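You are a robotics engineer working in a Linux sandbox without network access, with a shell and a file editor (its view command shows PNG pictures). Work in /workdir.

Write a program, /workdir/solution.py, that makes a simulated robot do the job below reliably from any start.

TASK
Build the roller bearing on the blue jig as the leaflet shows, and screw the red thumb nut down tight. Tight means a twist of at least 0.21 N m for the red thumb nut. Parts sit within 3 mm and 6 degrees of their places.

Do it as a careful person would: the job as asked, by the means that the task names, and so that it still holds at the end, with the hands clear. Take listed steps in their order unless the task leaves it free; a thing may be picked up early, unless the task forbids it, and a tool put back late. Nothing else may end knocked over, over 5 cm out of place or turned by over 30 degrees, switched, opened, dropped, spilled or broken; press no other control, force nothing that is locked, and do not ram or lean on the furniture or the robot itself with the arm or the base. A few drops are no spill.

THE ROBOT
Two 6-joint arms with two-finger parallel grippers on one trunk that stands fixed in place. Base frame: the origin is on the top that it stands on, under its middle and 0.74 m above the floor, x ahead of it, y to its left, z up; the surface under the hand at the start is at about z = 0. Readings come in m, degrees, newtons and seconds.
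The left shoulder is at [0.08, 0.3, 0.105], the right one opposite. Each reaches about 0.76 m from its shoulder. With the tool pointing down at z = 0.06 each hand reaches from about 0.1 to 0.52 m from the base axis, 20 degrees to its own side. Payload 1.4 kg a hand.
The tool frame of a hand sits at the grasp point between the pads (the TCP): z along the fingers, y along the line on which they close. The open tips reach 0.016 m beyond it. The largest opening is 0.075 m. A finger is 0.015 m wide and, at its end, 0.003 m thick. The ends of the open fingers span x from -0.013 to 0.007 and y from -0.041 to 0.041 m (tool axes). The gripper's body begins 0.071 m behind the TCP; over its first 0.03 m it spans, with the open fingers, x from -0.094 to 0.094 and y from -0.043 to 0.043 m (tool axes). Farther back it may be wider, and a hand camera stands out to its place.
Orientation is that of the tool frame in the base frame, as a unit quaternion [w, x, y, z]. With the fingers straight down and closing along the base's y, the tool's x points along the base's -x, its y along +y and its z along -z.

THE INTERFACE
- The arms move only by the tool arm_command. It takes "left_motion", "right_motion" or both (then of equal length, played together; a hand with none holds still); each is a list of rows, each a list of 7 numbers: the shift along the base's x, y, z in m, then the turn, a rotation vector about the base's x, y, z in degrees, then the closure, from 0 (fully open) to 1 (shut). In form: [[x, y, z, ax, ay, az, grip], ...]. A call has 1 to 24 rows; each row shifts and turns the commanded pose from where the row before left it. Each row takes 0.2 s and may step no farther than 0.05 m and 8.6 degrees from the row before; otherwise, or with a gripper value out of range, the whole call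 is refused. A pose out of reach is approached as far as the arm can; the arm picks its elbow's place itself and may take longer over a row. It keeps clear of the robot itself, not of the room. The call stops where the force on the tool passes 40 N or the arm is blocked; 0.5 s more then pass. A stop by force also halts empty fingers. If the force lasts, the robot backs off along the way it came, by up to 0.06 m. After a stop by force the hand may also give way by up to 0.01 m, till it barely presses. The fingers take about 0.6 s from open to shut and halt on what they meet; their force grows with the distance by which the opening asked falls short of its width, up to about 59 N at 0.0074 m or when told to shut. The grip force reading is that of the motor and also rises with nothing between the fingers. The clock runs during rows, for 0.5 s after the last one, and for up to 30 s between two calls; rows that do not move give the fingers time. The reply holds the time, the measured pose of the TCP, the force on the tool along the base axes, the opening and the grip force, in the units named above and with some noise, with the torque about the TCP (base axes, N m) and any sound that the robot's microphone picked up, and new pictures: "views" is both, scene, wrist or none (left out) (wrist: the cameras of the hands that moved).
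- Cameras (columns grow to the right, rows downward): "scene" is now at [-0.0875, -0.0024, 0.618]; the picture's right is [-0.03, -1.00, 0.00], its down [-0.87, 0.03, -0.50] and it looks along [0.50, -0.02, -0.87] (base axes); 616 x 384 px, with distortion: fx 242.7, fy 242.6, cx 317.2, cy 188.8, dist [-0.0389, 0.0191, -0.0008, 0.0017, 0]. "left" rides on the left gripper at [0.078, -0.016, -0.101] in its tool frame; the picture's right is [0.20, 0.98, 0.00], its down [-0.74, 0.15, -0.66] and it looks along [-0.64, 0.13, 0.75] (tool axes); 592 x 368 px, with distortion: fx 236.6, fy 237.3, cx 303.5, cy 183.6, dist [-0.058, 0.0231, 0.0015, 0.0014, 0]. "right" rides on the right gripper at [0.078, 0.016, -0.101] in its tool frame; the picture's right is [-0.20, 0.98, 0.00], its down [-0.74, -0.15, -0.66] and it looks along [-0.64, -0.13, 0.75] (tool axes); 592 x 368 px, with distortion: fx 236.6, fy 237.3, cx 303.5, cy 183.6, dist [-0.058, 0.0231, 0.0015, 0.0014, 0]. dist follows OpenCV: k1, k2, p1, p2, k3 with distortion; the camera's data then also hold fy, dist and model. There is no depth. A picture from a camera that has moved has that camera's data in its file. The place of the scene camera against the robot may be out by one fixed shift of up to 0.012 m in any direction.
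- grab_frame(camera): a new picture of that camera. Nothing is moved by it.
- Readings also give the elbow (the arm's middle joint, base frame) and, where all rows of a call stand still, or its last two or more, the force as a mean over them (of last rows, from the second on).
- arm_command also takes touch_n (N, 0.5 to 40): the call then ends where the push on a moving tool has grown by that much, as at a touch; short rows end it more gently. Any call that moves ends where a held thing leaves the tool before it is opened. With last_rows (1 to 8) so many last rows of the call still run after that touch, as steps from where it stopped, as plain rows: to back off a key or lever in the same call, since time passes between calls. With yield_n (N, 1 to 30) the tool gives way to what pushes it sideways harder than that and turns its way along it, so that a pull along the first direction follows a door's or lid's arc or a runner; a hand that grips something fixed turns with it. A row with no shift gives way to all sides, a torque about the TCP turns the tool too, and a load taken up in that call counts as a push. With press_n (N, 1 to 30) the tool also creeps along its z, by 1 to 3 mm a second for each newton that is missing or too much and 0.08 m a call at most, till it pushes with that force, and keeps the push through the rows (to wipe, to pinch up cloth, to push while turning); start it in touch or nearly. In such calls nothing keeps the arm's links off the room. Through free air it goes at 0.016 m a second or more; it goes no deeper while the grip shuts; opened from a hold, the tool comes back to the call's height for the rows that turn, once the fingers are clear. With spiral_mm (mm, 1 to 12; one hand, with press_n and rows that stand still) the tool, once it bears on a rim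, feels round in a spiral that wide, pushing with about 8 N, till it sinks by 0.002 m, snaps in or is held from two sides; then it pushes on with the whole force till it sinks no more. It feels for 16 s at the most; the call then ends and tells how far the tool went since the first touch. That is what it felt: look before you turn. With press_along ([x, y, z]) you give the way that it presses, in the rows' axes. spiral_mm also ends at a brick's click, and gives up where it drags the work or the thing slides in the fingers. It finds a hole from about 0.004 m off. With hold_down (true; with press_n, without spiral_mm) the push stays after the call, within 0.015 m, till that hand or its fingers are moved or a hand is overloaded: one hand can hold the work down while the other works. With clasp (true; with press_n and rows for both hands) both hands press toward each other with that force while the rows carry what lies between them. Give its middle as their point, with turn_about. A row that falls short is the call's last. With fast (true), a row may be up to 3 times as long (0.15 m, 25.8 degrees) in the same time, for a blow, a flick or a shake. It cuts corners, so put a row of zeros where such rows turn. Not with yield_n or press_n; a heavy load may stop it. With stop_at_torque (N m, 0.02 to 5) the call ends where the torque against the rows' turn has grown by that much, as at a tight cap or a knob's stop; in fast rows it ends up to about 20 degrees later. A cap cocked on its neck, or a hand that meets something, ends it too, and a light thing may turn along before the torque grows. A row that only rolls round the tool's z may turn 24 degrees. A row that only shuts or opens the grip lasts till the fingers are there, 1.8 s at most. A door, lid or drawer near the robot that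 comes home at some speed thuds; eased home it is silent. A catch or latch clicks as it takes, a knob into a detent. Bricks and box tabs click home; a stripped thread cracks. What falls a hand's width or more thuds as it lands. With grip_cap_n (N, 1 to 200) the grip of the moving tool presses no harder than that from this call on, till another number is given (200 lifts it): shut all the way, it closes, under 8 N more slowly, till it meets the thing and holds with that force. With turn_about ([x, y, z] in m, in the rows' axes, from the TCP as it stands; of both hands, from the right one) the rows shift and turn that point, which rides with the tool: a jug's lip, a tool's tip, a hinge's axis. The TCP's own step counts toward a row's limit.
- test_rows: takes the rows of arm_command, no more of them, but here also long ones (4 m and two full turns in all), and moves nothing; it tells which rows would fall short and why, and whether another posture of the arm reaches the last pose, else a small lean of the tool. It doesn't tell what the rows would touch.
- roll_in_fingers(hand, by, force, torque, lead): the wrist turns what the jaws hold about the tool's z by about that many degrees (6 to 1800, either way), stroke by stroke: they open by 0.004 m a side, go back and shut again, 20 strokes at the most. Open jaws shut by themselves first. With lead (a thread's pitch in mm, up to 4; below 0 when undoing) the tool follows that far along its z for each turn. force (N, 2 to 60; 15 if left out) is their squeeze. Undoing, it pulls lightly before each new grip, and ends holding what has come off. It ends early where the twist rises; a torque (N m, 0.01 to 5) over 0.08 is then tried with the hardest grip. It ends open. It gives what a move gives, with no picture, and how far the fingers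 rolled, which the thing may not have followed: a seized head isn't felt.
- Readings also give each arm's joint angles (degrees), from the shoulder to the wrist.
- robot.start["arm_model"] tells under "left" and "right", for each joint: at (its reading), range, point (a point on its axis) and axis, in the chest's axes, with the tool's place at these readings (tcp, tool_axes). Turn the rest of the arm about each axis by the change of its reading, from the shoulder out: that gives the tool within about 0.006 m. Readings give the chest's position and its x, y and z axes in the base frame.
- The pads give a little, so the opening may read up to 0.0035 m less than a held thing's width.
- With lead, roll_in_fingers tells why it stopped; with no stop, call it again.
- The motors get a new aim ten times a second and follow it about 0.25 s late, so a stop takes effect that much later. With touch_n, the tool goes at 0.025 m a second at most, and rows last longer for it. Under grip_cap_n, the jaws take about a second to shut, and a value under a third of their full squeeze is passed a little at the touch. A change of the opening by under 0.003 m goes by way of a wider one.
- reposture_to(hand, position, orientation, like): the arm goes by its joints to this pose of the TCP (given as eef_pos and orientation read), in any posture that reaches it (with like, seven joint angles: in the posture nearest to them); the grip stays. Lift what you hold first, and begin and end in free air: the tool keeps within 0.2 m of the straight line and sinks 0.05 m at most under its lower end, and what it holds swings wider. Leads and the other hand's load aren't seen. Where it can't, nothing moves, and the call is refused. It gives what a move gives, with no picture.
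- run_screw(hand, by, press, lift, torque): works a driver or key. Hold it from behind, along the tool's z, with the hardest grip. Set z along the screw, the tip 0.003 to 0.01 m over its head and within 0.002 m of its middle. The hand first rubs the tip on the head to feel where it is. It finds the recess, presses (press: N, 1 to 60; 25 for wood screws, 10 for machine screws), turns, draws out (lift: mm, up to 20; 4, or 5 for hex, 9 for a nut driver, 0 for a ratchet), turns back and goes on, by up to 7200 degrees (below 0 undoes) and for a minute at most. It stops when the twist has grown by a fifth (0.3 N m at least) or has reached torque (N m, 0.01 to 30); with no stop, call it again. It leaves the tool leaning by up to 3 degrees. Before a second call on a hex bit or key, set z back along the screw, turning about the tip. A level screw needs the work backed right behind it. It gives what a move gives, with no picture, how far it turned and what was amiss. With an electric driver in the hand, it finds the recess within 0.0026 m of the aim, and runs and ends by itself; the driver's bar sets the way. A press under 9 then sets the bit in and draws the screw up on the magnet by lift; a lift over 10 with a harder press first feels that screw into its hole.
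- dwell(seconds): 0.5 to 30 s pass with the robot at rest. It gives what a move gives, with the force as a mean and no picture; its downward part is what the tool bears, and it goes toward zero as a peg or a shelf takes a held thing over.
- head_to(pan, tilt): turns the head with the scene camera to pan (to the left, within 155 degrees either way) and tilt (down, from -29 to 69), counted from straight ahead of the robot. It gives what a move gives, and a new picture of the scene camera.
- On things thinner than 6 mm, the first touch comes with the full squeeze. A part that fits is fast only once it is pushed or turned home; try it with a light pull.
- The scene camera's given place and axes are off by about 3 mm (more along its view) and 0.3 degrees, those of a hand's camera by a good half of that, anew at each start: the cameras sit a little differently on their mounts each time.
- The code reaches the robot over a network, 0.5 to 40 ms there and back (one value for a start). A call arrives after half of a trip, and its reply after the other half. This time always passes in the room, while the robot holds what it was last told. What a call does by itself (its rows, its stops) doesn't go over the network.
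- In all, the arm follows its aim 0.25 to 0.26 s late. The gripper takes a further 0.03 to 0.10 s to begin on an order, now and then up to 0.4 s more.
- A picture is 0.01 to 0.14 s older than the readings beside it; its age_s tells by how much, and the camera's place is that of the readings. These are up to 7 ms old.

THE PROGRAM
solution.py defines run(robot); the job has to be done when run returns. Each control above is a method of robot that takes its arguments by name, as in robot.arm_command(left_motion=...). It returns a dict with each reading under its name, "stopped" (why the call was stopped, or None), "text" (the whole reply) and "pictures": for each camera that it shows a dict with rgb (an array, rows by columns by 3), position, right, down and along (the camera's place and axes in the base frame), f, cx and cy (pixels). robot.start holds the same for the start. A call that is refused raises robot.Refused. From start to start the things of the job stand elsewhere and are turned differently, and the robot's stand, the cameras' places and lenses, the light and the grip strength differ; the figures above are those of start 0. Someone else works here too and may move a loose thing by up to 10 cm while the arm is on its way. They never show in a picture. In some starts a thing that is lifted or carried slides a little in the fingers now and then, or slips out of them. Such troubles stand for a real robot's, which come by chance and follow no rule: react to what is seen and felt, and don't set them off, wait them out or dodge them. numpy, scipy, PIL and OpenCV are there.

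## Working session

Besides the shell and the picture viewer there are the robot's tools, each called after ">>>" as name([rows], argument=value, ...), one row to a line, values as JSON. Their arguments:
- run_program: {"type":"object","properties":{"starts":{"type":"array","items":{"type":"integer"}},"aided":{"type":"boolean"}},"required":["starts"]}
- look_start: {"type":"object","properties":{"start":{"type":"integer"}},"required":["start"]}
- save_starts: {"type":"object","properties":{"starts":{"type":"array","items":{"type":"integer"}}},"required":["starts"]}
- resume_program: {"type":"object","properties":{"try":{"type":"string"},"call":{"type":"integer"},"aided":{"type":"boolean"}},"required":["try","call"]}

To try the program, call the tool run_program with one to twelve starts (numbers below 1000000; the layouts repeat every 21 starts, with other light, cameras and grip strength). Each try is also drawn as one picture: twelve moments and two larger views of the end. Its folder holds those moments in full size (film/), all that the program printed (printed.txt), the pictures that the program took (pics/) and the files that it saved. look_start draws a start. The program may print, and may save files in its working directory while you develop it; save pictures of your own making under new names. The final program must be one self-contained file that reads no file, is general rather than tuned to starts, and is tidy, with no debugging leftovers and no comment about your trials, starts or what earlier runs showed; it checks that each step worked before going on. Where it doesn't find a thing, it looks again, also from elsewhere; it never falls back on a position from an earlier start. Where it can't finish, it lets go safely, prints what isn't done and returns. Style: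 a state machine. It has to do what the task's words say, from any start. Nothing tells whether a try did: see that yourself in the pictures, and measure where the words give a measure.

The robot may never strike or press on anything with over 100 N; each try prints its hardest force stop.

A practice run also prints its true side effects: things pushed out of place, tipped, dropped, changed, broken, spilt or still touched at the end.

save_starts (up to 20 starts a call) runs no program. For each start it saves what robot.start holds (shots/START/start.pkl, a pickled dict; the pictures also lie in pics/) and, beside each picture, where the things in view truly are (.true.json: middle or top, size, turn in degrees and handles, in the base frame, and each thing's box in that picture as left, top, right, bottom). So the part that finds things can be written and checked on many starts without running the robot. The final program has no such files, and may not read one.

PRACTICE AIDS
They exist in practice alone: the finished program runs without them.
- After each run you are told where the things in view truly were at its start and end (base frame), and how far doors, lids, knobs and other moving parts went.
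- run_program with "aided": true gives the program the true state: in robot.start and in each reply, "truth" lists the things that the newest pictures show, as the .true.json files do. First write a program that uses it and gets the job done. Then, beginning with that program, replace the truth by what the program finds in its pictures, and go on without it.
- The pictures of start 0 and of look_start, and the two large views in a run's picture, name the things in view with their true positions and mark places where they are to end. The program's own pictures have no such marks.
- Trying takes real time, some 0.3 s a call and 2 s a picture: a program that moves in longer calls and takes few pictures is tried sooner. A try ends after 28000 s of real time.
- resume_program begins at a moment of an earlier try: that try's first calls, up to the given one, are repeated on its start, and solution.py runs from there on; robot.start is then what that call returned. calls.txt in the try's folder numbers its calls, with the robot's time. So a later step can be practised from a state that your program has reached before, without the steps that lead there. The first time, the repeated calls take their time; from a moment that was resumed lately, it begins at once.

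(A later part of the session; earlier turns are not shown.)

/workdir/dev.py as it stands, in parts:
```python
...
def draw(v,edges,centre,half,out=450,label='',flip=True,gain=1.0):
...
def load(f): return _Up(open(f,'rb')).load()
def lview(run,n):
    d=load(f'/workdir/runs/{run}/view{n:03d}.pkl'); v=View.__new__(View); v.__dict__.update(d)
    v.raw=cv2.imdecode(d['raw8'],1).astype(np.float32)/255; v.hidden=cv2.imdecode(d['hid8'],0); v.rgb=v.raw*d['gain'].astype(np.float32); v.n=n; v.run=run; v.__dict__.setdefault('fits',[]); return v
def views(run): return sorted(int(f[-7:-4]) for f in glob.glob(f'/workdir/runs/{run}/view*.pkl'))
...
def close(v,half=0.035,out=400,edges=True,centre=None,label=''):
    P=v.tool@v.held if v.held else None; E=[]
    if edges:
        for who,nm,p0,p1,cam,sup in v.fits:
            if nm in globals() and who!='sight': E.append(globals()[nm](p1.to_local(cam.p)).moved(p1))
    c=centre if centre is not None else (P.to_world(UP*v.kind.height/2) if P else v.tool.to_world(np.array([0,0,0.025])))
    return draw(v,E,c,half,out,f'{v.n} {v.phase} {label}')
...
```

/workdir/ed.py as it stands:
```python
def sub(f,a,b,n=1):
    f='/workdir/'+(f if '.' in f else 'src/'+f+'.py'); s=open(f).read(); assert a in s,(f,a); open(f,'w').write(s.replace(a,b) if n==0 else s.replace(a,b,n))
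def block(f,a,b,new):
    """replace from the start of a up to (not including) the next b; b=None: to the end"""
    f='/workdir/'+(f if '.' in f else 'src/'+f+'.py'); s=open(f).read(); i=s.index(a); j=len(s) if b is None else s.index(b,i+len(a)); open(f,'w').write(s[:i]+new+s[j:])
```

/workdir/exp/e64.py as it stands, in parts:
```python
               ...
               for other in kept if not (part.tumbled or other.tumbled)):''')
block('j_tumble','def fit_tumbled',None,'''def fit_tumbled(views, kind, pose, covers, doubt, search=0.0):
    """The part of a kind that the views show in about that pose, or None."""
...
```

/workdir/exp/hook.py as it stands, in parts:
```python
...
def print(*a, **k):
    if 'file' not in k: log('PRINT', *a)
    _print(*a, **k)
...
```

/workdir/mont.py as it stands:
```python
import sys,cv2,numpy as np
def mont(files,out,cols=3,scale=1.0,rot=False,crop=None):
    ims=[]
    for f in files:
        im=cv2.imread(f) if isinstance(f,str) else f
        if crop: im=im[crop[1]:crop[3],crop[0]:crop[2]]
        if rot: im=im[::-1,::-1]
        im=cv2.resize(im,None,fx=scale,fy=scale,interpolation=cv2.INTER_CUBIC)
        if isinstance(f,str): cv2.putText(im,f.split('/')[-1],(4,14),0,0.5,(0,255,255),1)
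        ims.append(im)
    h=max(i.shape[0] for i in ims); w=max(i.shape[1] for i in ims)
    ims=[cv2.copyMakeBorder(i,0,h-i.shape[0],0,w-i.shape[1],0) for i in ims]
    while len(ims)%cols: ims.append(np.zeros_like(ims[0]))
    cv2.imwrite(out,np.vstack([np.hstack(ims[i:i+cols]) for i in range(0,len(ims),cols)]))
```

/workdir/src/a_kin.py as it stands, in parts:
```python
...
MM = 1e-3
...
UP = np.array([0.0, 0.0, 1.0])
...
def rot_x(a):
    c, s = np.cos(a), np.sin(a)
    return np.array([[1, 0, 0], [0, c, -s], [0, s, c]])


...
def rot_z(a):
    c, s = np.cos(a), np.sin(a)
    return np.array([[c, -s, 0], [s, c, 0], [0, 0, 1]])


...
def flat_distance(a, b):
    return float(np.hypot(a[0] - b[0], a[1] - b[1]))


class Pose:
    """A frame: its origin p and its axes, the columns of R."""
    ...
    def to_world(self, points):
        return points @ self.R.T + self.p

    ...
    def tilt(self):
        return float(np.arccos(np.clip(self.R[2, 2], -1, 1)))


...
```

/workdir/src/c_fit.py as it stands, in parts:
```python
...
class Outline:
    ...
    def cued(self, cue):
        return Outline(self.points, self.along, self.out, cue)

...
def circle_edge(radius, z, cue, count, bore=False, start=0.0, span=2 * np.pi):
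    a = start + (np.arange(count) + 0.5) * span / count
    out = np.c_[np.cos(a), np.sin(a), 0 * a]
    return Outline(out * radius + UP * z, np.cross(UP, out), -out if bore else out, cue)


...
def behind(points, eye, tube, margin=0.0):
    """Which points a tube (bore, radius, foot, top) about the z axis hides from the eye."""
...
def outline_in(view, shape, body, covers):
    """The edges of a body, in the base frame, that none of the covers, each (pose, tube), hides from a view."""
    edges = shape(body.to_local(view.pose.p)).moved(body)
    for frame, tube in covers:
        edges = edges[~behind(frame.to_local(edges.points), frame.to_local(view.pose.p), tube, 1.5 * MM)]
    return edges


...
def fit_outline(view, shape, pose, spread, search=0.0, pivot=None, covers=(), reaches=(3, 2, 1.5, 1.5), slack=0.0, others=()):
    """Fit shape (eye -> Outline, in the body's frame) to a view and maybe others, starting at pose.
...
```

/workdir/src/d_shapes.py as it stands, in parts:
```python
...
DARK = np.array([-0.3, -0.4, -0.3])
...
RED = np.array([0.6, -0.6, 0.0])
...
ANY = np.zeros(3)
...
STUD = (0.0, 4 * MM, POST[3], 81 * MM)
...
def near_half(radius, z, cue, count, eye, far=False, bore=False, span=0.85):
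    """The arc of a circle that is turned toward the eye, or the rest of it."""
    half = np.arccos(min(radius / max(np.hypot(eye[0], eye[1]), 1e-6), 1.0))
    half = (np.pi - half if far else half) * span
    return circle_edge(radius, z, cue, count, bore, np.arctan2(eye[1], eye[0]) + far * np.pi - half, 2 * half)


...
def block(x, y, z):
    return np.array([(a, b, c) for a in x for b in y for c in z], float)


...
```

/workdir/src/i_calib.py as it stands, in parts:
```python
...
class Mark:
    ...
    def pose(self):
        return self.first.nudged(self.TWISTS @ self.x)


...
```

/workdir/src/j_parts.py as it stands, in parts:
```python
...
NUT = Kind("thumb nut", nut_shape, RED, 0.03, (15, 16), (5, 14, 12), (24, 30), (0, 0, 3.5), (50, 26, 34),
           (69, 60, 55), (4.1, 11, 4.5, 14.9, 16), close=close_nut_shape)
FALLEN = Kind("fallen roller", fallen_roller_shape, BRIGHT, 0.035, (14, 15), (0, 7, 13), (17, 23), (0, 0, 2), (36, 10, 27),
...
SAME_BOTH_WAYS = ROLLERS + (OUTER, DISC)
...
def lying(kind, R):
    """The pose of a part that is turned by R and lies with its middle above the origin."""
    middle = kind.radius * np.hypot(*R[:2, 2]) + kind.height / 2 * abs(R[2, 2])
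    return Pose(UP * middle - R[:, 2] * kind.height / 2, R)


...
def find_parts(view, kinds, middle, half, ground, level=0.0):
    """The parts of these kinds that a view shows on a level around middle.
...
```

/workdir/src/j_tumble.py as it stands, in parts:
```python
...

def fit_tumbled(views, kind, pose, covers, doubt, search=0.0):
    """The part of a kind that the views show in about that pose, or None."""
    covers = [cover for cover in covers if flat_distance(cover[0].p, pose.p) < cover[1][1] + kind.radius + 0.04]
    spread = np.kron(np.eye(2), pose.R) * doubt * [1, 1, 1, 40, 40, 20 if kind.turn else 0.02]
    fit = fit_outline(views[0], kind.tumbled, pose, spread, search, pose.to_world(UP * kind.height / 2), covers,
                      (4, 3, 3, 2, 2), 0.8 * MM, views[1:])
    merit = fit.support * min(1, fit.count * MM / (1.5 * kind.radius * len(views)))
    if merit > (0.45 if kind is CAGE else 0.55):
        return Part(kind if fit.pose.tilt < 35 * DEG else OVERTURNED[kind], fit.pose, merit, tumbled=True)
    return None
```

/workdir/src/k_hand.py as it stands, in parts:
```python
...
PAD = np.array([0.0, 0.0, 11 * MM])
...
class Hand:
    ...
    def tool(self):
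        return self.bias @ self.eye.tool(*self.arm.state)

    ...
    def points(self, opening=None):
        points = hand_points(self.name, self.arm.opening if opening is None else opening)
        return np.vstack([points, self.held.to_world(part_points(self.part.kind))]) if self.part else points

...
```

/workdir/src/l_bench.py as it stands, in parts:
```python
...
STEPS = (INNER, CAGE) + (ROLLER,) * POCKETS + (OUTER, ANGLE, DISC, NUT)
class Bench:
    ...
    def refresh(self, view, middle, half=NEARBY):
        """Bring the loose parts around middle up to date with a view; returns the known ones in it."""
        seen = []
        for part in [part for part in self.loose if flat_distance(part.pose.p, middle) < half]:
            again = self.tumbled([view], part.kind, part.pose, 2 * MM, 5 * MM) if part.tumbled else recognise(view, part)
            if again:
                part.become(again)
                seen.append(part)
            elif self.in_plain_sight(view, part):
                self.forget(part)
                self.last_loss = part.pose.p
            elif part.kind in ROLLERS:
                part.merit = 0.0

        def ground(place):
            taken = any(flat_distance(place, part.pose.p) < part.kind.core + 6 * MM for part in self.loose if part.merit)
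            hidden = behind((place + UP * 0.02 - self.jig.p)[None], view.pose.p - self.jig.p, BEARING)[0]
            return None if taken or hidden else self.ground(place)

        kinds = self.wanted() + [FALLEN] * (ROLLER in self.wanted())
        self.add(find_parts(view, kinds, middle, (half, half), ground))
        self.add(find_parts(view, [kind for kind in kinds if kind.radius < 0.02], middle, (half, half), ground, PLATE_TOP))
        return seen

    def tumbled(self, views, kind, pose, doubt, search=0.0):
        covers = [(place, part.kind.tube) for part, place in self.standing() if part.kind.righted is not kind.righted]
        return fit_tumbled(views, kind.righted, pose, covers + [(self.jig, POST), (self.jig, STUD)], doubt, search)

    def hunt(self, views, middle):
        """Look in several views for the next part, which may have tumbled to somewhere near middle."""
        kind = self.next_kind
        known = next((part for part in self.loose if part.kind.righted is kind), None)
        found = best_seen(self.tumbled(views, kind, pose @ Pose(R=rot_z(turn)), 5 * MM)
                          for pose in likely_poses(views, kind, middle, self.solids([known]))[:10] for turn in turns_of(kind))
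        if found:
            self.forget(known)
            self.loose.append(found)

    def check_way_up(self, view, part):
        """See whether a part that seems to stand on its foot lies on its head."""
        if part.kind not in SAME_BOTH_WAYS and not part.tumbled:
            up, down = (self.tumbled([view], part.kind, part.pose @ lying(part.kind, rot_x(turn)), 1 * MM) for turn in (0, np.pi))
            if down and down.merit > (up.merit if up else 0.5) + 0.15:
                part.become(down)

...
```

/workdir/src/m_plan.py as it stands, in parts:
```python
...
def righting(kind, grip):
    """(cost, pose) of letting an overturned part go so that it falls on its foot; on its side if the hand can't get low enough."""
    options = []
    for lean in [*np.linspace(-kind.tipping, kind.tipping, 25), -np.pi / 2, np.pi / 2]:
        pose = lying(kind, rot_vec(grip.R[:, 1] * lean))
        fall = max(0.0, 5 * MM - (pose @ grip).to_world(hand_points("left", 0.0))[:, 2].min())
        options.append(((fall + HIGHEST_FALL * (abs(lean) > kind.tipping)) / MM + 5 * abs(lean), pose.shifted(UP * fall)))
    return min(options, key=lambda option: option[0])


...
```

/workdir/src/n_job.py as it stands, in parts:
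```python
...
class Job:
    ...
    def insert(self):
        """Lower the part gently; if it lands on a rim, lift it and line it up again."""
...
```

```bash
cd /workdir && cat src/d_shapes.py
```

```text
# --------------------------------------------------------------------------
# What the things look like.  Each frame has its origin in the middle of the
# thing's foot; a tube is (bore, radius, foot, top).
# --------------------------------------------------------------------------

STEEL = np.array([1.0, -0.9, 0.5])
DARK = np.array([-0.3, -0.4, -0.3])
BLACK = np.array([0.5, -1.4, 0.5])
BLUE = np.array([-0.1, -0.9, 1.0])
BRASS = np.array([0.8, 0.1, -0.9])
ORANGE = np.array([0.9, -0.3, -0.6])
RED = np.array([0.6, -0.6, 0.0])
BRIGHT = np.array([0.5, -0.2, 0.6])
ANY = np.zeros(3)
PAPER = np.array([0.8, -0.5, 0.3])

PLATE_HALF, PLATE_TOP = 70 * MM, 12 * MM
POST = (0.0, 21.9 * MM, PLATE_TOP, 56.5 * MM)
STUD = (0.0, 4 * MM, POST[3], 81 * MM)
TRAY_HALF, TRAY_PITCH, TRAY_HOLE = np.array([64.4, 85.6]) * MM, 42 * MM, 7.7 * MM
LEAFLET_HALF, LEAFLET_SLANT, LEAFLET_LEAN, LEAFLET_DEPTH = 0.217, 0.31, 30 * DEG, 0.19
POCKETS = 12
POCKET_STEP = 2 * np.pi / POCKETS
PITCH_RADIUS, POCKET_RADIUS = 36.75 * MM, 8.4 * MM
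CAGE_BASE = (33.2 * MM, 41.5 * MM, 0.0, 5 * MM)
CAGE_TOP = 26 * MM


def unhidden(edges, eye, tubes):
    for tube in tubes:
        edges = edges[~behind(edges.points, eye, tube, -0.5 * MM)]
    return edges


def near_half(radius, z, cue, count, eye, far=False, bore=False, span=0.85):
    """The arc of a circle that is turned toward the eye, or the rest of it."""
    half = np.arccos(min(radius / max(np.hypot(eye[0], eye[1]), 1e-6), 1.0))
    half = (np.pi - half if far else half) * span
    return circle_edge(radius, z, cue, count, bore, np.arctan2(eye[1], eye[0]) + far * np.pi - half, 2 * half)


def flanks(radius, foot, top, cue, count, eye):
    """The two lines along which a cylinder's side turns away from the eye."""
    half = np.arccos(min(radius / max(np.hypot(eye[0], eye[1]), 1e-6), 1.0))
    a, b = (heading(np.arctan2(eye[1], eye[0]) + s * half) for s in (-1, 1))
    return (line_edge(a * radius + UP * foot, a * radius + UP * top, a, cue, count)
            + line_edge(b * radius + UP * foot, b * radius + UP * top, b, cue, count))


def slab_shape(half, cue, eye):
    edges = []
    for k in range(4):
        out, side = heading(k * np.pi / 2), heading((k + 1) * np.pi / 2) * (half[1 - k % 2] - 5 * MM)
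        near = eye @ out > half[k % 2]
        middle = out * (half[k % 2] - 0.4 * MM) + UP * 0.9 * MM if near else out * half[k % 2] + UP * (PLATE_TOP - 0.5 * MM)
        edges.append(line_edge(middle - side, middle + side, out, cue, 30))
    return joined(edges)


def plate_shape(eye):
    return unhidden(slab_shape([PLATE_HALF] * 2, BLUE, eye), eye, [(0.0, POST[1] + 3 * MM, 0.0, POST[3] + 3 * MM)])


def jig_shape(eye):
    post = (near_half(POST[1] - 0.4 * MM, POST[3] - 1.6 * MM, DARK, 24, eye, far=True)
            + flanks(POST[1], POST[2] + 8 * MM, POST[3] - 3 * MM, DARK, 8, eye))
    return plate_shape(eye) + post[~behind(post.points, eye, STUD, 1.5 * MM)]


def tray_shape(eye):
    hole = circle_edge(TRAY_HOLE, PLATE_TOP, np.array([0.7, 0.3, 0.0]), 12, bore=True)
    holes = [hole.moved(Pose(np.array([i, j, 0]) * TRAY_PITCH)) for i in (-1, 0, 1) for j in (-1.5, -0.5, 0.5, 1.5)]
    return joined(holes + [slab_shape(TRAY_HALF, ORANGE, eye)])


def leaflet_corners():
    rise = np.array([np.sin(LEAFLET_LEAN), 0, np.cos(LEAFLET_LEAN)]) * LEAFLET_SLANT
    left, right = np.array([0, LEAFLET_HALF, 0]), np.array([0, -LEAFLET_HALF, 0])
    return np.array([left, right, right + rise, left + rise, left + [LEAFLET_DEPTH, 0, 0], right + [LEAFLET_DEPTH, 0, 0]])


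def leaflet_shape(eye):
    left, right, top_right, top_left = leaflet_corners()[:4]
    return (line_edge(left, right, (-1, 0, 0), PAPER, 40)
            + line_edge(right, (right + top_right) / 2, (0, -1, 0), PAPER, 12)
            + line_edge(left, (left + top_left) / 2, (0, 1, 0), PAPER, 12))


def finger_shape(opening):
    edges = []
    for s in (1, -1):
        def at(x, y, z):
            return np.array([x * MM, s * (opening / 2 + y * MM), z * MM])
        edges += [line_edge(at(-8.8, 0, 12), at(-24.5, 0, -8), (0, -s, 0), DARK, 14),
                  line_edge(at(6.33, 3.36, 10), at(6.33, 6.55, -8), (0, s, 0), DARK, 14),
                  line_edge(at(5.58, 0.8, 16), at(5.58, 1.8, 16), UP, DARK, 3)]
    return joined(edges)


FINGER_SECTIONS = np.array([(16.5, -3, 6, 2.5), (11, -10, 6.5, 3.3), (-12, -28, 7, 7), (-52, -52, 9, 24), (-71, -62, 9, 24)]) * MM


def finger_blocks(opening):
    """The corners of the convex pieces of both fingers, in the tool's frame."""
    return [np.array([(x, s * (opening / 2 + y), z) for z, x0, x1, thick in FINGER_SECTIONS[k:k + 2]
                      for x in (x0, x1) for y in (0, thick)])
            for s in (1, -1) for k in range(len(FINGER_SECTIONS) - 1)]


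def block(x, y, z):
    return np.array([(a, b, c) for a in x for b in y for c in z], float)


HAND_BODY = block((-0.094, 0.012), (-0.066, 0.066), (-0.13, -0.066))


def in_cage(points):
    r = np.hypot(points[..., 0], points[..., 1])
    turn = wrap(np.arctan2(points[..., 1], points[..., 0]), POCKET_STEP)
    in_pocket = r * r + PITCH_RADIUS ** 2 - 2 * r * PITCH_RADIUS * np.cos(turn) < POCKET_RADIUS ** 2
    return (r > CAGE_BASE[0]) & (r < CAGE_BASE[1]) & ((points[..., 2] <= CAGE_BASE[3]) | ~in_pocket)


def prong_corner(radius, sign):
    """A corner of the prong that stands on the x axis."""
    pocket = np.arccos((radius ** 2 + PITCH_RADIUS ** 2 - POCKET_RADIUS ** 2) / (2 * radius * PITCH_RADIUS))
    return radius * heading(sign * (POCKET_STEP / 2 - pocket))


def cage_shape(eye):
    """The cage's outline against what lies behind it; a pocket lies on its x axis."""
    bore, radius, _, floor = CAGE_BASE
    top = UP * CAGE_TOP
    edges = [near_half(radius, 0.0, BRASS, 40, eye), near_half(radius, floor, BRASS, 40, eye, far=True),
             near_half(bore, floor, BRASS, 40, eye, bore=True)]
    for k in range(POCKETS):
        frame = Pose(R=rot_z((k + 0.5) * POCKET_STEP))
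        corners = frame.to_world(np.array([prong_corner(r, s) for r in (bore, radius) for s in (-1, 1)]))
        aside = unit(np.cross(UP, corners.mean(0) - eye))
        for s in (-1, 1):
            corner = corners[np.argmax(corners @ aside * s)]
            edges.append(line_edge(corner + UP * (floor + 2 * MM), corner + top, aside * s, BRASS, 7))
        edges.append(line_edge(corners[0] + top, corners[1] + top, -frame.R[:, 0], BRASS, 2))
        edges.append(line_edge(corners[2] + top, corners[3] + top, frame.R[:, 0], BRASS, 4))
    edges = joined(edges)
    beside = edges.points + 1.5 * MM * edges.out
    levels = (np.linspace(0, CAGE_TOP, 19)[:, None] - beside[:, 2]) / (eye[2] - beside[:, 2])
    return edges[~in_cage(beside + levels[..., None] * (eye - beside)).any(0)]


def tumbled_cage_shape(eye):
    edges = cage_shape(eye)
    return edges if eye[2] > 0.05 else edges[edges.points[:, 2] > 6 * MM] + turned_shape(np.delete(CAGE_BASE, 2), eye)


def filled_cage_shape(pockets, eye):
    """The cage on the jig, by its foot, the tops of its prongs and those of the rollers in these pockets."""
    places = [Pose(heading(k * POCKET_STEP) * PITCH_RADIUS, rot_z(k * POCKET_STEP)) for k in range(POCKETS)]
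    top = joined([circle_edge(7.8 * MM, CAGE_TOP, BRASS, 4, True, s * np.pi / 2 - 0.45, 0.9) for s in (1, -1)])
    edges = joined([near_half(CAGE_BASE[1], 0.0, BRASS, 40, eye)] + [top.moved(place) for place in places]
                   + [circle_edge(CAGE_BASE[1], CAGE_TOP, BRASS, 3, False, (k + 0.5) * POCKET_STEP - 0.08, 0.16) for k in range(POCKETS)])
    rollers = [places[k].shifted(places[k].R[:, 0] * 0.25 * MM + UP * CAGE_BASE[3]) for k in pockets]
    for roller in rollers:
        edges = edges[~behind(roller.to_local(edges.points), roller.to_local(eye), (0.0, 7.5 * MM, 0.0, 25 * MM), 0.3 * MM)]
    return joined([edges] + [roller_shape(eye)[::2].moved(roller) for roller in rollers])


def inner_ring_shape(eye):
    flange = unhidden(near_half(32.2 * MM, 4.7 * MM, STEEL, 20, eye, span=0.7), eye, [(0, 29.3 * MM, 0, 31 * MM)])
    return flange + circle_edge(28.5 * MM, 30.7 * MM, STEEL, 48) + circle_edge(22.6 * MM, 30.3 * MM, STEEL, 40, bore=True)


def angle_ring_shape(eye):
    return near_half(32.2 * MM, 4.5 * MM, STEEL, 40, eye, span=1.3) + circle_edge(22.5 * MM, 13.5 * MM, STEEL, 40, bore=True)


def outer_ring_shape(eye):
    return circle_edge(49.5 * MM, 35.5 * MM, STEEL, 72) + circle_edge(44.4 * MM, 35 * MM, STEEL, 72, bore=True)


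def ring_silhouette(sizes, eye):
    """A ring in the fingers mirrors what is around it, so its silhouette tells more than its face.

    sizes are in mm: the radius at the top and at the foot, the height, the bore, and half its chamfers at the top and foot.
    """
    top, foot, height, bore, upper, lower = np.array(sizes) * MM
    through = near_half(bore + lower, lower, ANY, 30, eye, far=True, bore=True, span=0.6)
    return (near_half(top, height, ANY, 40, eye, far=True, span=0.9) + near_half(bore + upper, height - upper, ANY, 30, eye, bore=True)
            + near_half(foot, 0.0, ANY, 30, eye, span=0.9) + unhidden(through, eye, [(bore, top, height / 3, height)]))


def turned_shape(profile, eye):
    """A turned part from any side; its profile holds the bore, then the radius and the top of each step."""
    bore, radii, tops = profile[0], profile[1::2], profile[2::2]
    tubes = [(bore, radius, foot, top) for radius, foot, top in zip(radii, [0.0, *tops], tops)]
    edges = [circle_edge(bore, z, ANY, int(bore / (0.7 * MM)), bore=True) for z in (0.0, tops[-1])]
    for _, radius, foot, top in tubes:
        edges += [circle_edge(radius, z, ANY, int(radius / (0.7 * MM))) for z in (foot, top)]
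        edges.append(flanks(radius, foot, top, ANY, int((top - foot) / (4 * MM)), eye))
    return unhidden(joined(edges), eye, tubes)


def roller_shape(eye):
    return circle_edge(7.27 * MM, 24.4 * MM, STEEL, 24)


def held_roller_shape(eye):
    """In the fingers a roller mirrors them and the jig, so only its silhouette is of use."""
    return (near_half(7.55 * MM, 24.25 * MM, ANY, 16, eye, far=True, span=0.8) + flanks(7.55 * MM, 2 * MM, 20 * MM, ANY, 10, eye)
            + near_half(7.55 * MM, 0.75 * MM, ANY, 20, eye, span=0.95))


def fallen_roller_shape(eye):
    """A roller that lies along the x axis; its end faces and its underside mirror the bench."""
    radius, half = 7.5 * MM, 12 * MM
    lying = Pose(UP * radius, rot_y(np.pi / 2))
    eye = lying.to_local(eye)
    top = np.pi + wrap(np.arctan2(eye[1], eye[0]) - np.pi) / 2
    arc = circle_edge(radius, 0.0, BRIGHT, 8, start=top - 0.9, span=1.8)
    ends = [Outline(arc.points + UP * s * half, arc.along, UP * s, BRIGHT) for s in (-1, 1)]
    return joined(ends + [flanks(radius - 0.5 * MM, -half + MM, half - MM, BRIGHT, 10, eye)]).moved(lying)


def disc_shape(eye):
    return near_half(27 * MM, 9 * MM, BLACK, 40, eye, far=True, span=1) + near_half(27 * MM, 2 * MM, BLACK, 24, eye)


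def close_disc_shape(eye):
    """Over the jig anything may lie behind the disc."""
    return disc_shape(eye).cued(ANY)


def held_disc_shape(eye):
    """The middle of its foot is lost against the black post, but light shows through its hole."""
    foot, near = near_half(26.8 * MM, 0.6 * MM, ANY, 30, eye, span=0.9), np.arctan2(eye[1], eye[0]) - 0.6
    return joined([near_half(26.8 * MM, 9.4 * MM, ANY, 30, eye, far=True, span=0.8), foot[:8], foot[-8:],
                   circle_edge(4.7 * MM, 9 * MM, DARK, 6, True, near, 1.2), circle_edge(4.7 * MM, 1 * MM, DARK, 6, True, near + np.pi, 1.2)])


def nut_shape(eye):
    return (near_half(14.9 * MM, 15.9 * MM, STEEL, 30, eye, far=True, span=1) + near_half(14.9 * MM, 2.3 * MM, RED, 16, eye)
            + circle_edge(4.2 * MM, 15.9 * MM, -DARK, 14, bore=True))


def close_nut_shape(eye):
    """Over the jig only its colour sets the nut off."""
    return nut_shape(eye).cued(RED)
```

```bash
cd /workdir && cat > exp/q22.py <<'E'
from dev import *
run='042_start10'
ims=[]
for n in (222,224,225,258,260,261,293,295,296,297,300,339):
    v=lview(run,n)
    c=None if v.held else v.tool.to_world(PAD)*[1,1,0]+UP*0.008
    ims.append(close(v,0.035,330,edges=(n in (297,)),centre=c))
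mont(ims,'v/a.png',4)
E
python3 -c "exec(open('exp/q22.py').read())"; grep -n "KNOWN\|PRINT\|DROP\|== " runs/042_start10/trace.txt | awk -F'[][]' '$2+0>=205 && $2+0<=265' | cut -c1-200 | grep -v "line_up\|insert"
```

```text
943:[208  572.4] == carry 16
944:[208  572.4] DROP clamp disc want 0 row 14 of 15 [5. 5. 2.]
947:[210  577.6] PRINT Setback: slipped out (practice)
948:[210  577.6] == recover 16
951:[211  579.3] == inspect 16
956:[211  579.3] == choose 17
959:[211  579.3] == approach 17
967:[212  582.6]    KNOWN [('thumb nut', False, array([194.,  44.,   8.]), 0, 0.98)] true []
968:[212  582.6] == grasp 17
979:[214  586.9] == carry 17
980:[214  586.9] DROP thumb nut want 50 row 10 of 15 [78. 50. 23.  5.]
983:[216  591.6] PRINT Setback: slipped out (practice)
984:[216  591.6] == recover 17
987:[217  593.5] == inspect 17
992:[217  593.5] == press 17
1002:[220  600.2] == choose 17
1005:[220  600.2] == approach 17
1014:[222  604.2]    KNOWN [('thumb nut', False, array([386., 110.,   8.]), 0, 0.93)] true []
1015:[222  604.2] == grasp 17
1031:[224  608.5] == carry 17
1154:[253  654.7] PRINT Setback: the thumb nut did not go in
1155:[253  654.7] == recover 17
1156:[253  654.7] == set_down 17
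1166:[256  663.8] == choose 17
1169:[256  663.8] == approach 17
1178:[258  666.8]    KNOWN [('thumb nut', False, array([179.,  64.,   8.]), 0, 0.93)] true []
1179:[258  666.8] == grasp 17
1195:[260  671.0] == carry 17
```

View /workdir/v/a.png

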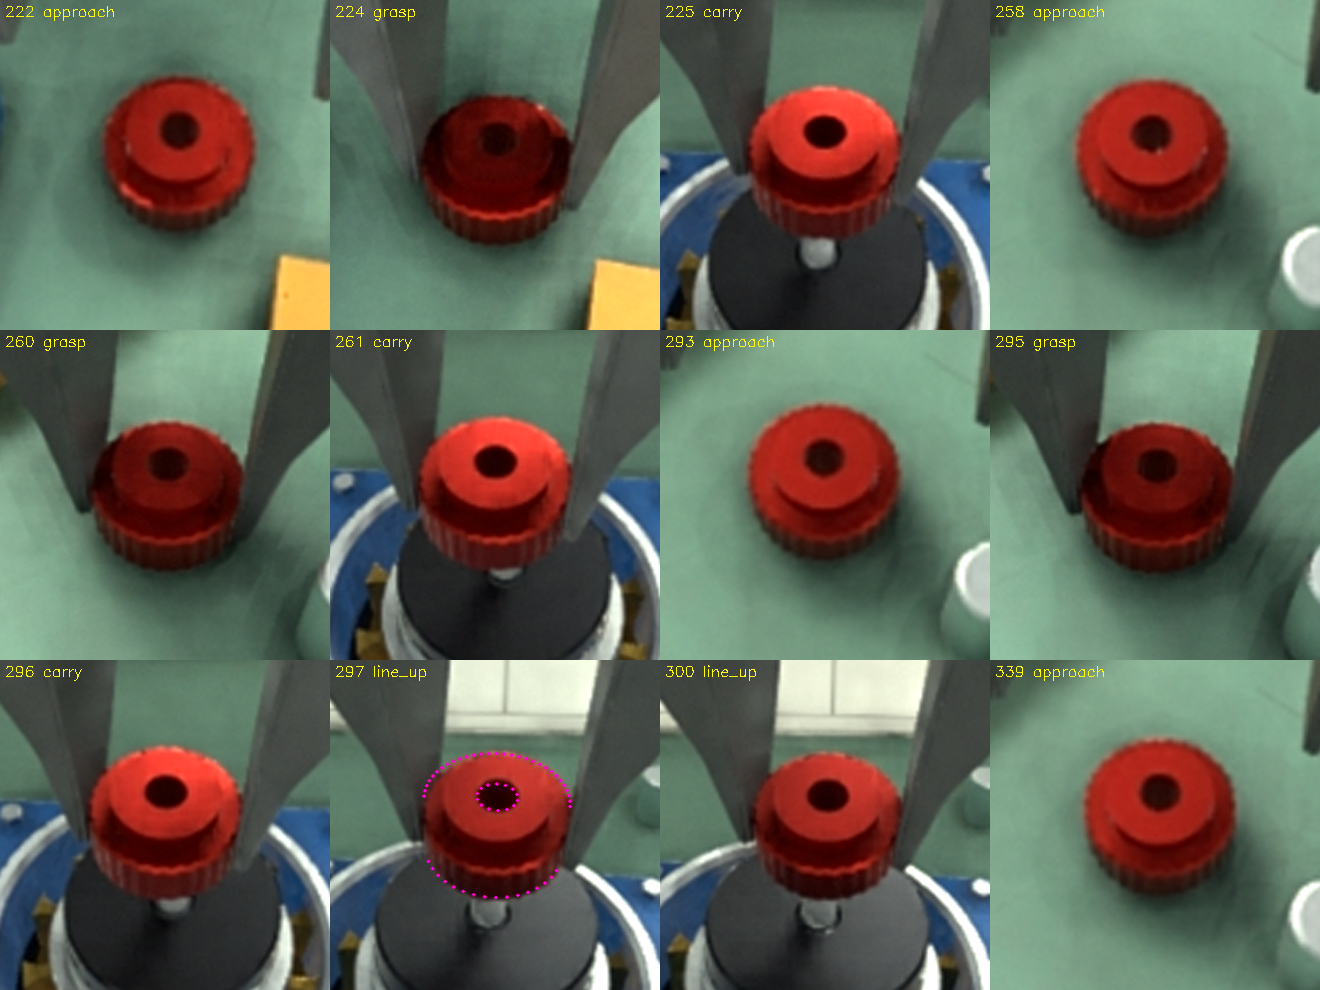

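```bash
cd /workdir && cp -r src bak/src_k && cat exp/t7.py && cat > exp/e67.py <<'E'
from ed import *
block('j_tumble','def fit_tumbled(','    merit = fit.support','''def fit_tumbled(views, kind, pose, covers):
    """The part of a kind that the views show in about that pose, or None; a single view tells neither its height nor its tilt."""
    covers = [cover for cover in covers if flat_distance(cover[0].p, pose.p) < cover[1][1] + kind.radius + 0.04]
    if len(views) > 1:
        spread, search = np.kron(np.eye(2), pose.R) * [5 * MM, 5 * MM, 5 * MM, 0.2, 0.2, 0.1 if kind.turn else 1e-4], 0.0
    else:
        spread, search = np.array([3 * MM, 3 * MM, 0.2 * MM, 0.005, 0.005, 0.02]), 5 * MM
    fit = fit_outline(views[0], kind.tumbled, pose, spread, search, pose.to_world(UP * kind.height / 2), covers,
                      (4, 3, 3, 2, 2), 0.8 * MM, views[1:])
''')
sub('l_bench','self.tumbled([view], part.kind, part.pose, 2 * MM, 5 * MM)','self.tumbled([view], part.kind, part.pose)')
sub('l_bench','def tumbled(self, views, kind, pose, doubt, search=0.0):','def tumbled(self, views, kind, pose):')
sub('l_bench','(self.jig, STUD)], doubt, search)','(self.jig, STUD)])')
sub('l_bench','pose @ Pose(R=rot_z(turn)), 5 * MM)','pose @ Pose(R=rot_z(turn)))')
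sub('l_bench','lying(part.kind, rot_x(turn)), 1 * MM)','lying(part.kind, rot_x(turn)))')
sub('m_plan','''    """(cost, pose) of letting an overturned part go so that it falls on its foot; on its side if the hand can't get low enough."""
    options = []
    for lean in [*np.linspace(-kind.tipping, kind.tipping, 25), -np.pi / 2, np.pi / 2]:''','''    """(cost, pose) of letting an overturned part go so that it falls on its foot.

    Where the hand can't get low enough for that, a part that is thick enough is left on its side.
    """
    options, sides = [], [-np.pi / 2, np.pi / 2] * int(kind.height > kind.radius / 2)
    for lean in [*np.linspace(-kind.tipping, kind.tipping, 25), *sides]:''')
s=open('src/d_shapes.py').read()
s+='''

def tumbled_nut_shape(eye):
    """Red on red shows no edge, which leaves its silhouette and its hole."""
    edges = turned_shape(NUT_PROFILE, eye)
    hole = np.hypot(*edges.points[:, :2].T) < 2 * NUT_PROFILE[0]
    beyond = 2 * (edges.points + 1.5 * MM * edges.out) - eye
    backed = np.any([behind(beyond, eye, (0.0, *tube[1:])) for tube in tubes_of(NUT_PROFILE)], axis=0)
    return edges[hole] + edges[~backed].cued(RED)
'''
open('src/d_shapes.py','w').write(s)
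block('d_shapes','def turned_shape(','        edges += [circle_edge(radius, z, ANY','''def tubes_of(profile):
    """The steps of a turned part; its profile holds the bore, then the radius and the top of each step."""
    return [(profile[0], radius, foot, top) for radius, foot, top in zip(profile[1::2], [0.0, *profile[2::2]], profile[2::2])]


def turned_shape(profile, eye):
    """A turned part from any side."""
    bore, tubes = profile[0], tubes_of(profile)
    edges = [circle_edge(bore, z, ANY, int(bore / (0.7 * MM)), bore=True) for z in (0.0, profile[-1])]
    for _, radius, foot, top in tubes:
''')
sub('d_shapes','CAGE_TOP = 26 * MM\n','CAGE_TOP = 26 * MM\nNUT_PROFILE = np.array([4.1, 11, 4.5, 14.9, 16]) * MM\n')
sub('j_parts','(69, 60, 55), (4.1, 11, 4.5, 14.9, 16), close=close_nut_shape)','(69, 60, 55), NUT_PROFILE / MM, close=close_nut_shape, tumbled=tumbled_nut_shape)')
E
python3 -c "exec(open('exp/e67.py').read())"
```

```text
import sys; sys.path.insert(0,'/workdir')
from dev import *
res={}
for run in sys.argv[1:]:
    L=open(f'/workdir/runs/{run}/trace.txt').read()
    for n in views(run):
        d=load(f'/workdir/runs/{run}/view{n:03d}.pkl')
        if d['phase']!='approach': continue
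        kind=STEPS[len(d['built'])]
        if kind in SAME_BOTH_WAYS: continue
        v=lview(run,n); c=v.tool.to_world(PAD)*[1,1,0]
        P=find_parts(v,[kind],c,(0.06,0.06),lambda p:0.0)
        if not P: continue
        out=[]
        for turn in (0,np.pi):
            pose=P[0].pose@lying(kind,rot_x(turn)); spread=np.kron(np.eye(2),pose.R)*1*MM*[1,1,1,40,40,20 if kind.turn else 0.02]
            f=fit_outline(v,kind.tumbled,pose,spread,0,pose.to_world(UP*kind.height/2),(),(4,3,3,2,2),0.8*MM); out.append(f.support)
        res.setdefault(kind.name,[]).append('%s:%d %.2f/%.2f'%(run[9:],n,*out))
for k,r in res.items(): print(k,'  '.join(r))
```

```bash
cd /workdir && cat > exp/t7.py <<'E'
import sys; sys.path.insert(0,'/workdir')
from dev import *
res={}
for run in sys.argv[1:]:
    for n in views(run):
        d=load(f'/workdir/runs/{run}/view{n:03d}.pkl')
        if d['phase']!='approach': continue
        kind=STEPS[len(d['built'])]
        if kind in SAME_BOTH_WAYS: continue
        v=lview(run,n); c=v.tool.to_world(PAD)*[1,1,0]
        P=find_parts(v,[kind],c,(0.06,0.06),lambda p:0.0)
        if not P: continue
        out=[]
        for turn in (0,np.pi):
            pose=P[0].pose@lying(kind,rot_x(turn)); spread=np.array([3 * MM, 3 * MM, 0.2 * MM, 0.005, 0.005, 0.02])
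            f=fit_outline(v,kind.tumbled,pose,spread,5*MM,pose.to_world(UP*kind.height/2),(),(4,3,3,2,2),0.8*MM); out.append(f.support*min(1,f.count*MM/(1.5*kind.radius)))
        res.setdefault(kind.name,[]).append('%s:%d %.2f/%.2f'%(run[9:],n,*out))
for k,r in res.items(): print(k,'  '.join(r))
E
python3 exp/t7.py $(ls runs | grep '^04[012]') 2>&1 | cut -c1-2200
```

```text
inner ring 134:27 0.91/0.48  134:38 0.83/0.56  140:16 0.76/0.43  140:24 0.85/0.55  141:15 0.76/0.45  142:16 0.76/0.62  143:15 0.82/0.53  144:17 0.74/0.50  145:16 0.85/0.62  145:17 0.83/0.67  146:16 0.82/0.61  147:16 0.78/0.52  148:15 0.89/0.55  149:17 0.80/0.63  8:27 0.89/0.57  8:38 0.83/0.47  8:46 0.90/0.44  0:16 0.82/0.50  1:16 0.87/0.64  10:15 0.82/0.60  11:15 0.85/0.51  12:16 0.78/0.53  13:16 0.87/0.55  13:28 0.78/0.60  2:17 0.83/0.55  3:17 0.84/0.57  5:16 0.84/0.62  6:21 0.80/0.69  7:15 0.76/0.58  9:16 0.75/0.63  1:16 0.87/0.63  10:16 0.82/0.68  10:66 0.83/0.63  3:16 0.84/0.59  6:15 0.75/0.60
cage 134:82 0.98/0.56  134:91 0.97/0.58  134:101 0.97/0.55  140:35 0.95/0.61  141:27 0.93/0.54  142:26 0.95/0.63  143:37 0.94/0.62  144:34 0.95/0.56  145:37 0.94/0.66  146:32 0.94/0.56  147:27 0.95/0.50  148:29 0.96/0.61  149:31 0.92/0.56  8:61 0.93/0.56  8:68 0.95/0.57  0:27 0.91/0.49  0:36 0.89/0.50  1:28 0.94/0.55  12:32 0.95/0.54  13:40 0.91/0.49  13:41 0.93/0.59  2:42 0.85/0.58  3:32 0.94/0.57  6:31 0.95/0.64  7:28 0.97/0.56  1:28 0.95/0.53  10:79 0.94/0.60  10:93 0.94/0.60  3:32 0.94/0.58  6:27 0.96/0.67
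angle ring 134:468 0.87/0.55  134:485 0.84/0.61  140:278 0.89/0.57  141:334 0.82/0.55  142:270 0.81/0.58  143:321 0.81/0.58  144:323 0.81/0.61  144:331 0.89/0.57  144:366 0.89/0.57  145:285 0.87/0.55  146:300 0.84/0.63  147:310 0.89/0.52  149:283 0.86/0.68  8:360 0.85/0.62  8:369 0.87/0.58  1:59 0.80/0.52  1:77 0.27/0.82  1:102 0.26/0.84  1:68 0.84/0.57  1:88 0.58/0.63  10:133 0.81/0.67  10:155 0.53/0.72  10:175 0.52/0.69  10:183 0.93/0.71  3:75 0.82/0.60  3:86 0.42/0.89  3:88 0.34/0.82  3:108 0.32/0.80  3:118 0.33/0.94  3:120 0.34/0.91  3:131 0.34/0.77  3:139 0.48/0.95  3:141 0.35/0.94  3:143 0.40/0.90  3:162 0.36/0.79  3:164 0.43/0.89  3:176 0.33/0.90  3:178 0.33/0.94  3:180 0.33/0.82  3:183 0.41/0.93  3:193 0.23/0.85  3:195 0.34/0.87  3:197 0.42/0.90  3:199 0.41/0.82  3:215 0.38/0.95  3:217 0.39/0.97  3:219 0.27/0.77  3:230 0.79/0.45  3:232 0.93/0.61  6:72 0.84/0.57  6:102 0.46/0.90  6:119 0.46/0.85  6:127 0.42/0.93  6:129 0.42/0.91  6:131 0.43/0.89
thumb nut 134:518 0.76/0.49  140:303 0.71/0.42  141:393 0.81/0.28  141:402 0.72/0.34  142:299 0.54/0.38  143:358 0.62/0.43  143:369 0.81/0.47  144:398 0.75/0.31  144:415 0.54/0.55  145:323 0.45/0.37  146:335 0.79/0.42  147:332 0.71/0.38  149:316 0.74/0.40  8:399 0.82/0.37  8:450 0.91/0.41  1:135 0.65/0.35  1:144 0.83/0.33  1:148 0.81/0.38  1:157 0.83/0.48  1:117 0.78/0.32  1:170 0.78/0.47  1:174 0.83/0.38  10:212 0.66/0.38  10:222 0.49/0.59  10:258 0.67/0.57  10:293 0.69/0.53  10:339 0.71/0.39  10:370 0.56/0.43  10:403 0.75/0.57  10:438 0.46/0.43  10:471 0.69/0.57  10:500 0.67/0.52  10:537 0.56/0.39  3:321 0.78/0.39  3:330 0.81/0.44  3:366 0.83/0.43
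```

```bash
cd /workdir && cat > exp/q22.py <<'E'
from dev import *
ims=[]; kind=NUT
for run,n in (('042_start10',222),('042_start10',339),('042_start10',403),('042_start10',212),('040_start144',415),('040_start145',323)):
    v=lview(run,n); c=v.tool.to_world(PAD)*[1,1,0]
    P=find_parts(v,[kind],c,(0.06,0.06),lambda p:0.0)
    for turn in (0,np.pi):
        pose=P[0].pose@lying(kind,rot_x(turn)); spread=np.array([3 * MM, 3 * MM, 0.2 * MM, 0.005, 0.005, 0.02])
        f=fit_outline(v,kind.tumbled,pose,spread,5*MM,pose.to_world(UP*kind.height/2),(),(4,3,3,2,2),0.8*MM)
        ims.append(draw(v,[outline_in(v,kind.tumbled,f.pose,())],P[0].pose.p+UP*0.008,0.022,330,'%d %d %.2f'%(n,turn,f.support)))
mont(ims,'v/a.png',4)
E
python3 -c "exec(open('exp/q22.py').read())"
```

```text
(no output)
```

View /workdir/v/a.png

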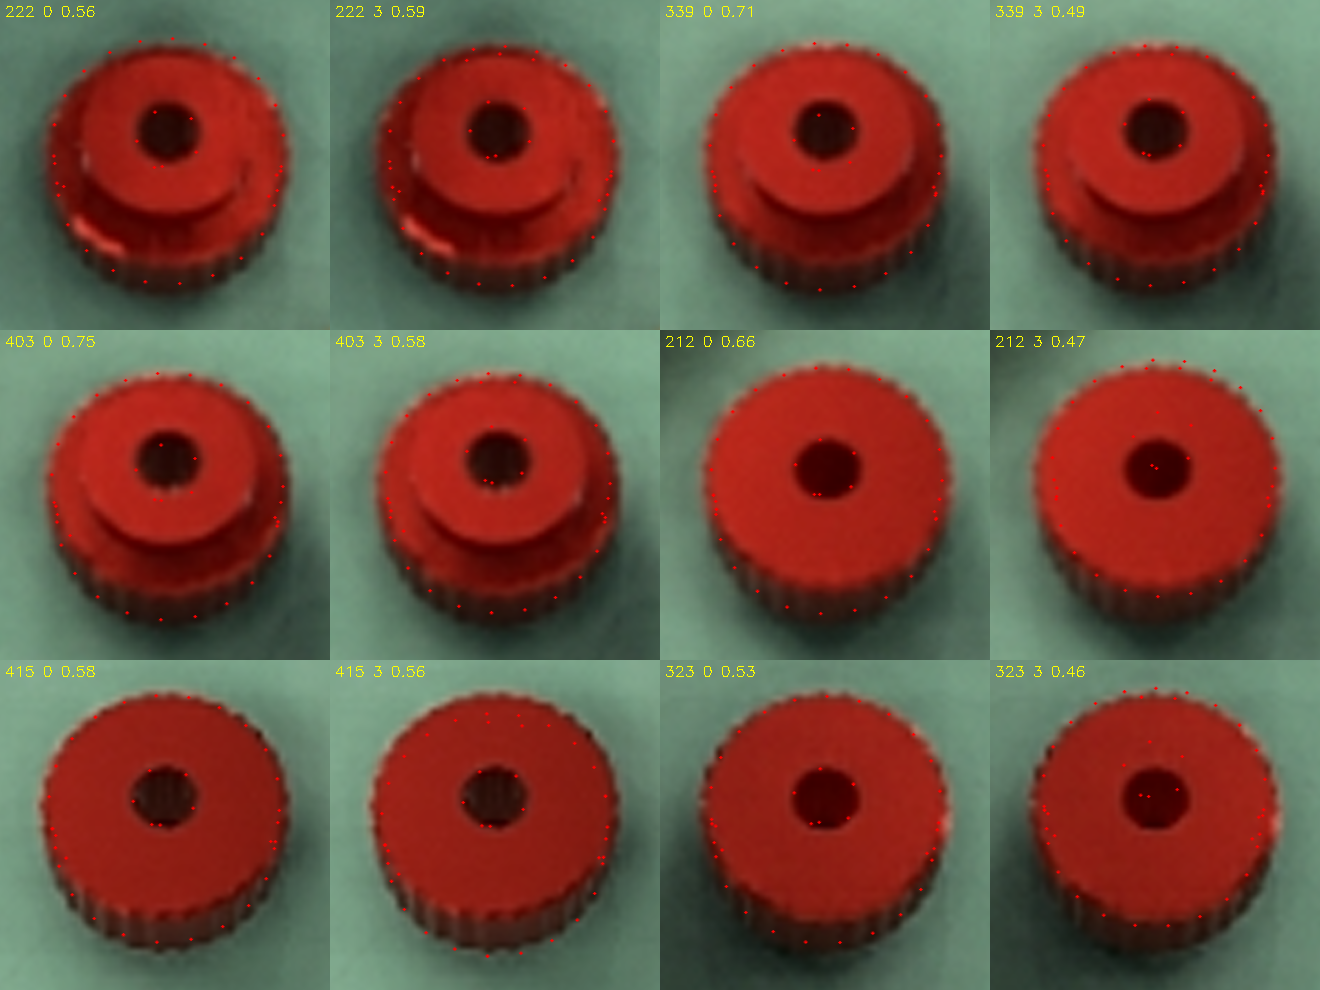

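```bash
cd /workdir && cp bak/src_k/d_shapes.py bak/src_k/j_parts.py src/ && cat > exp/t7.py <<'E'
import sys; sys.path.insert(0,'/workdir')
from dev import *
res={}
def A(eye): return turned_shape(NUT.profile,eye)
def B(eye):
    if eye[2]>0: return circle_edge(14.9*MM,15.9*MM,ANY,24)+circle_edge(4.1*MM,15.9*MM,-DARK,20,bore=True)
    return near_half(11*MM,0.0,-DARK,24,eye,span=0.6)+circle_edge(4.1*MM,0.0,-DARK,10,bore=True)+circle_edge(14.9*MM,4.5*MM,ANY,12)
for run in sys.argv[1:]:
    for n in views(run):
        d=load(f'/workdir/runs/{run}/view{n:03d}.pkl')
        if d['phase']!='approach': continue
        kind=STEPS[len(d['built'])]
        if kind is not NUT: continue
        v=lview(run,n); c=v.tool.to_world(PAD)*[1,1,0]
        P=find_parts(v,[kind],c,(0.06,0.06),lambda p:0.0)
        if not P: continue
        out=[]
        for sh in (A,B):
          for turn in (0,np.pi):
            pose=P[0].pose@lying(kind,rot_x(turn)); spread=np.array([3 * MM, 3 * MM, 0.2 * MM, 0.005, 0.005, 0.02])
            f=fit_outline(v,sh,pose,spread,5*MM,pose.to_world(UP*kind.height/2),(),(4,3,3,2,2),0.8*MM); out.append(f.support*min(1,f.count*MM/(1.5*kind.radius)))
        res.setdefault(kind.name,[]).append('%s:%d %.2f/%.2f|%.2f/%.2f'%(run[9:],n,*out))
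for k,r in res.items(): print(k,'  '.join(r))
E
python3 exp/t7.py $(ls runs | grep '^04[012]') 2>&1 | cut -c1-2200
```

```text
thumb nut 134:518 0.76/0.34|0.86/0.19  140:303 0.71/0.40|0.93/0.06  141:393 0.71/0.35|0.89/0.65  141:402 0.69/0.37|0.86/0.14  142:299 0.67/0.37|0.89/0.63  143:358 0.57/0.37|0.73/0.19  143:369 0.86/0.41|0.91/0.65  144:398 0.74/0.34|0.84/0.61  144:415 0.67/0.32|0.82/0.22  145:323 0.74/0.35|0.82/0.19  146:335 0.83/0.40|0.93/0.67  147:332 0.66/0.35|0.89/0.65  149:316 0.68/0.37|0.84/0.65  8:399 0.63/0.21|0.77/0.19  8:450 0.83/0.38|0.89/0.16  1:135 0.67/0.41|0.86/0.19  1:144 0.76/0.35|0.89/0.19  1:148 0.83/0.46|0.86/0.25  1:157 0.79/0.39|0.98/0.22  1:117 0.79/0.37|0.91/0.59  1:170 0.71/0.35|0.86/0.19  1:174 0.64/0.40|0.86/0.25  10:212 0.57/0.32|0.84/0.67  10:222 0.69/0.64|0.66/0.85  10:258 0.71/0.49|0.59/0.78  10:293 0.67/0.46|0.59/0.89  10:339 0.74/0.51|0.59/0.80  10:370 0.79/0.53|0.61/0.89  10:403 0.64/0.49|0.64/0.83  10:438 0.74/0.59|0.64/0.80  10:471 0.76/0.49|0.57/0.85  10:500 0.74/0.54|0.66/0.85  10:537 0.67/0.59|0.59/0.83  3:321 0.67/0.34|0.82/0.22  3:330 0.74/0.40|0.82/0.22  3:366 0.71/0.34|0.82/0.22
```

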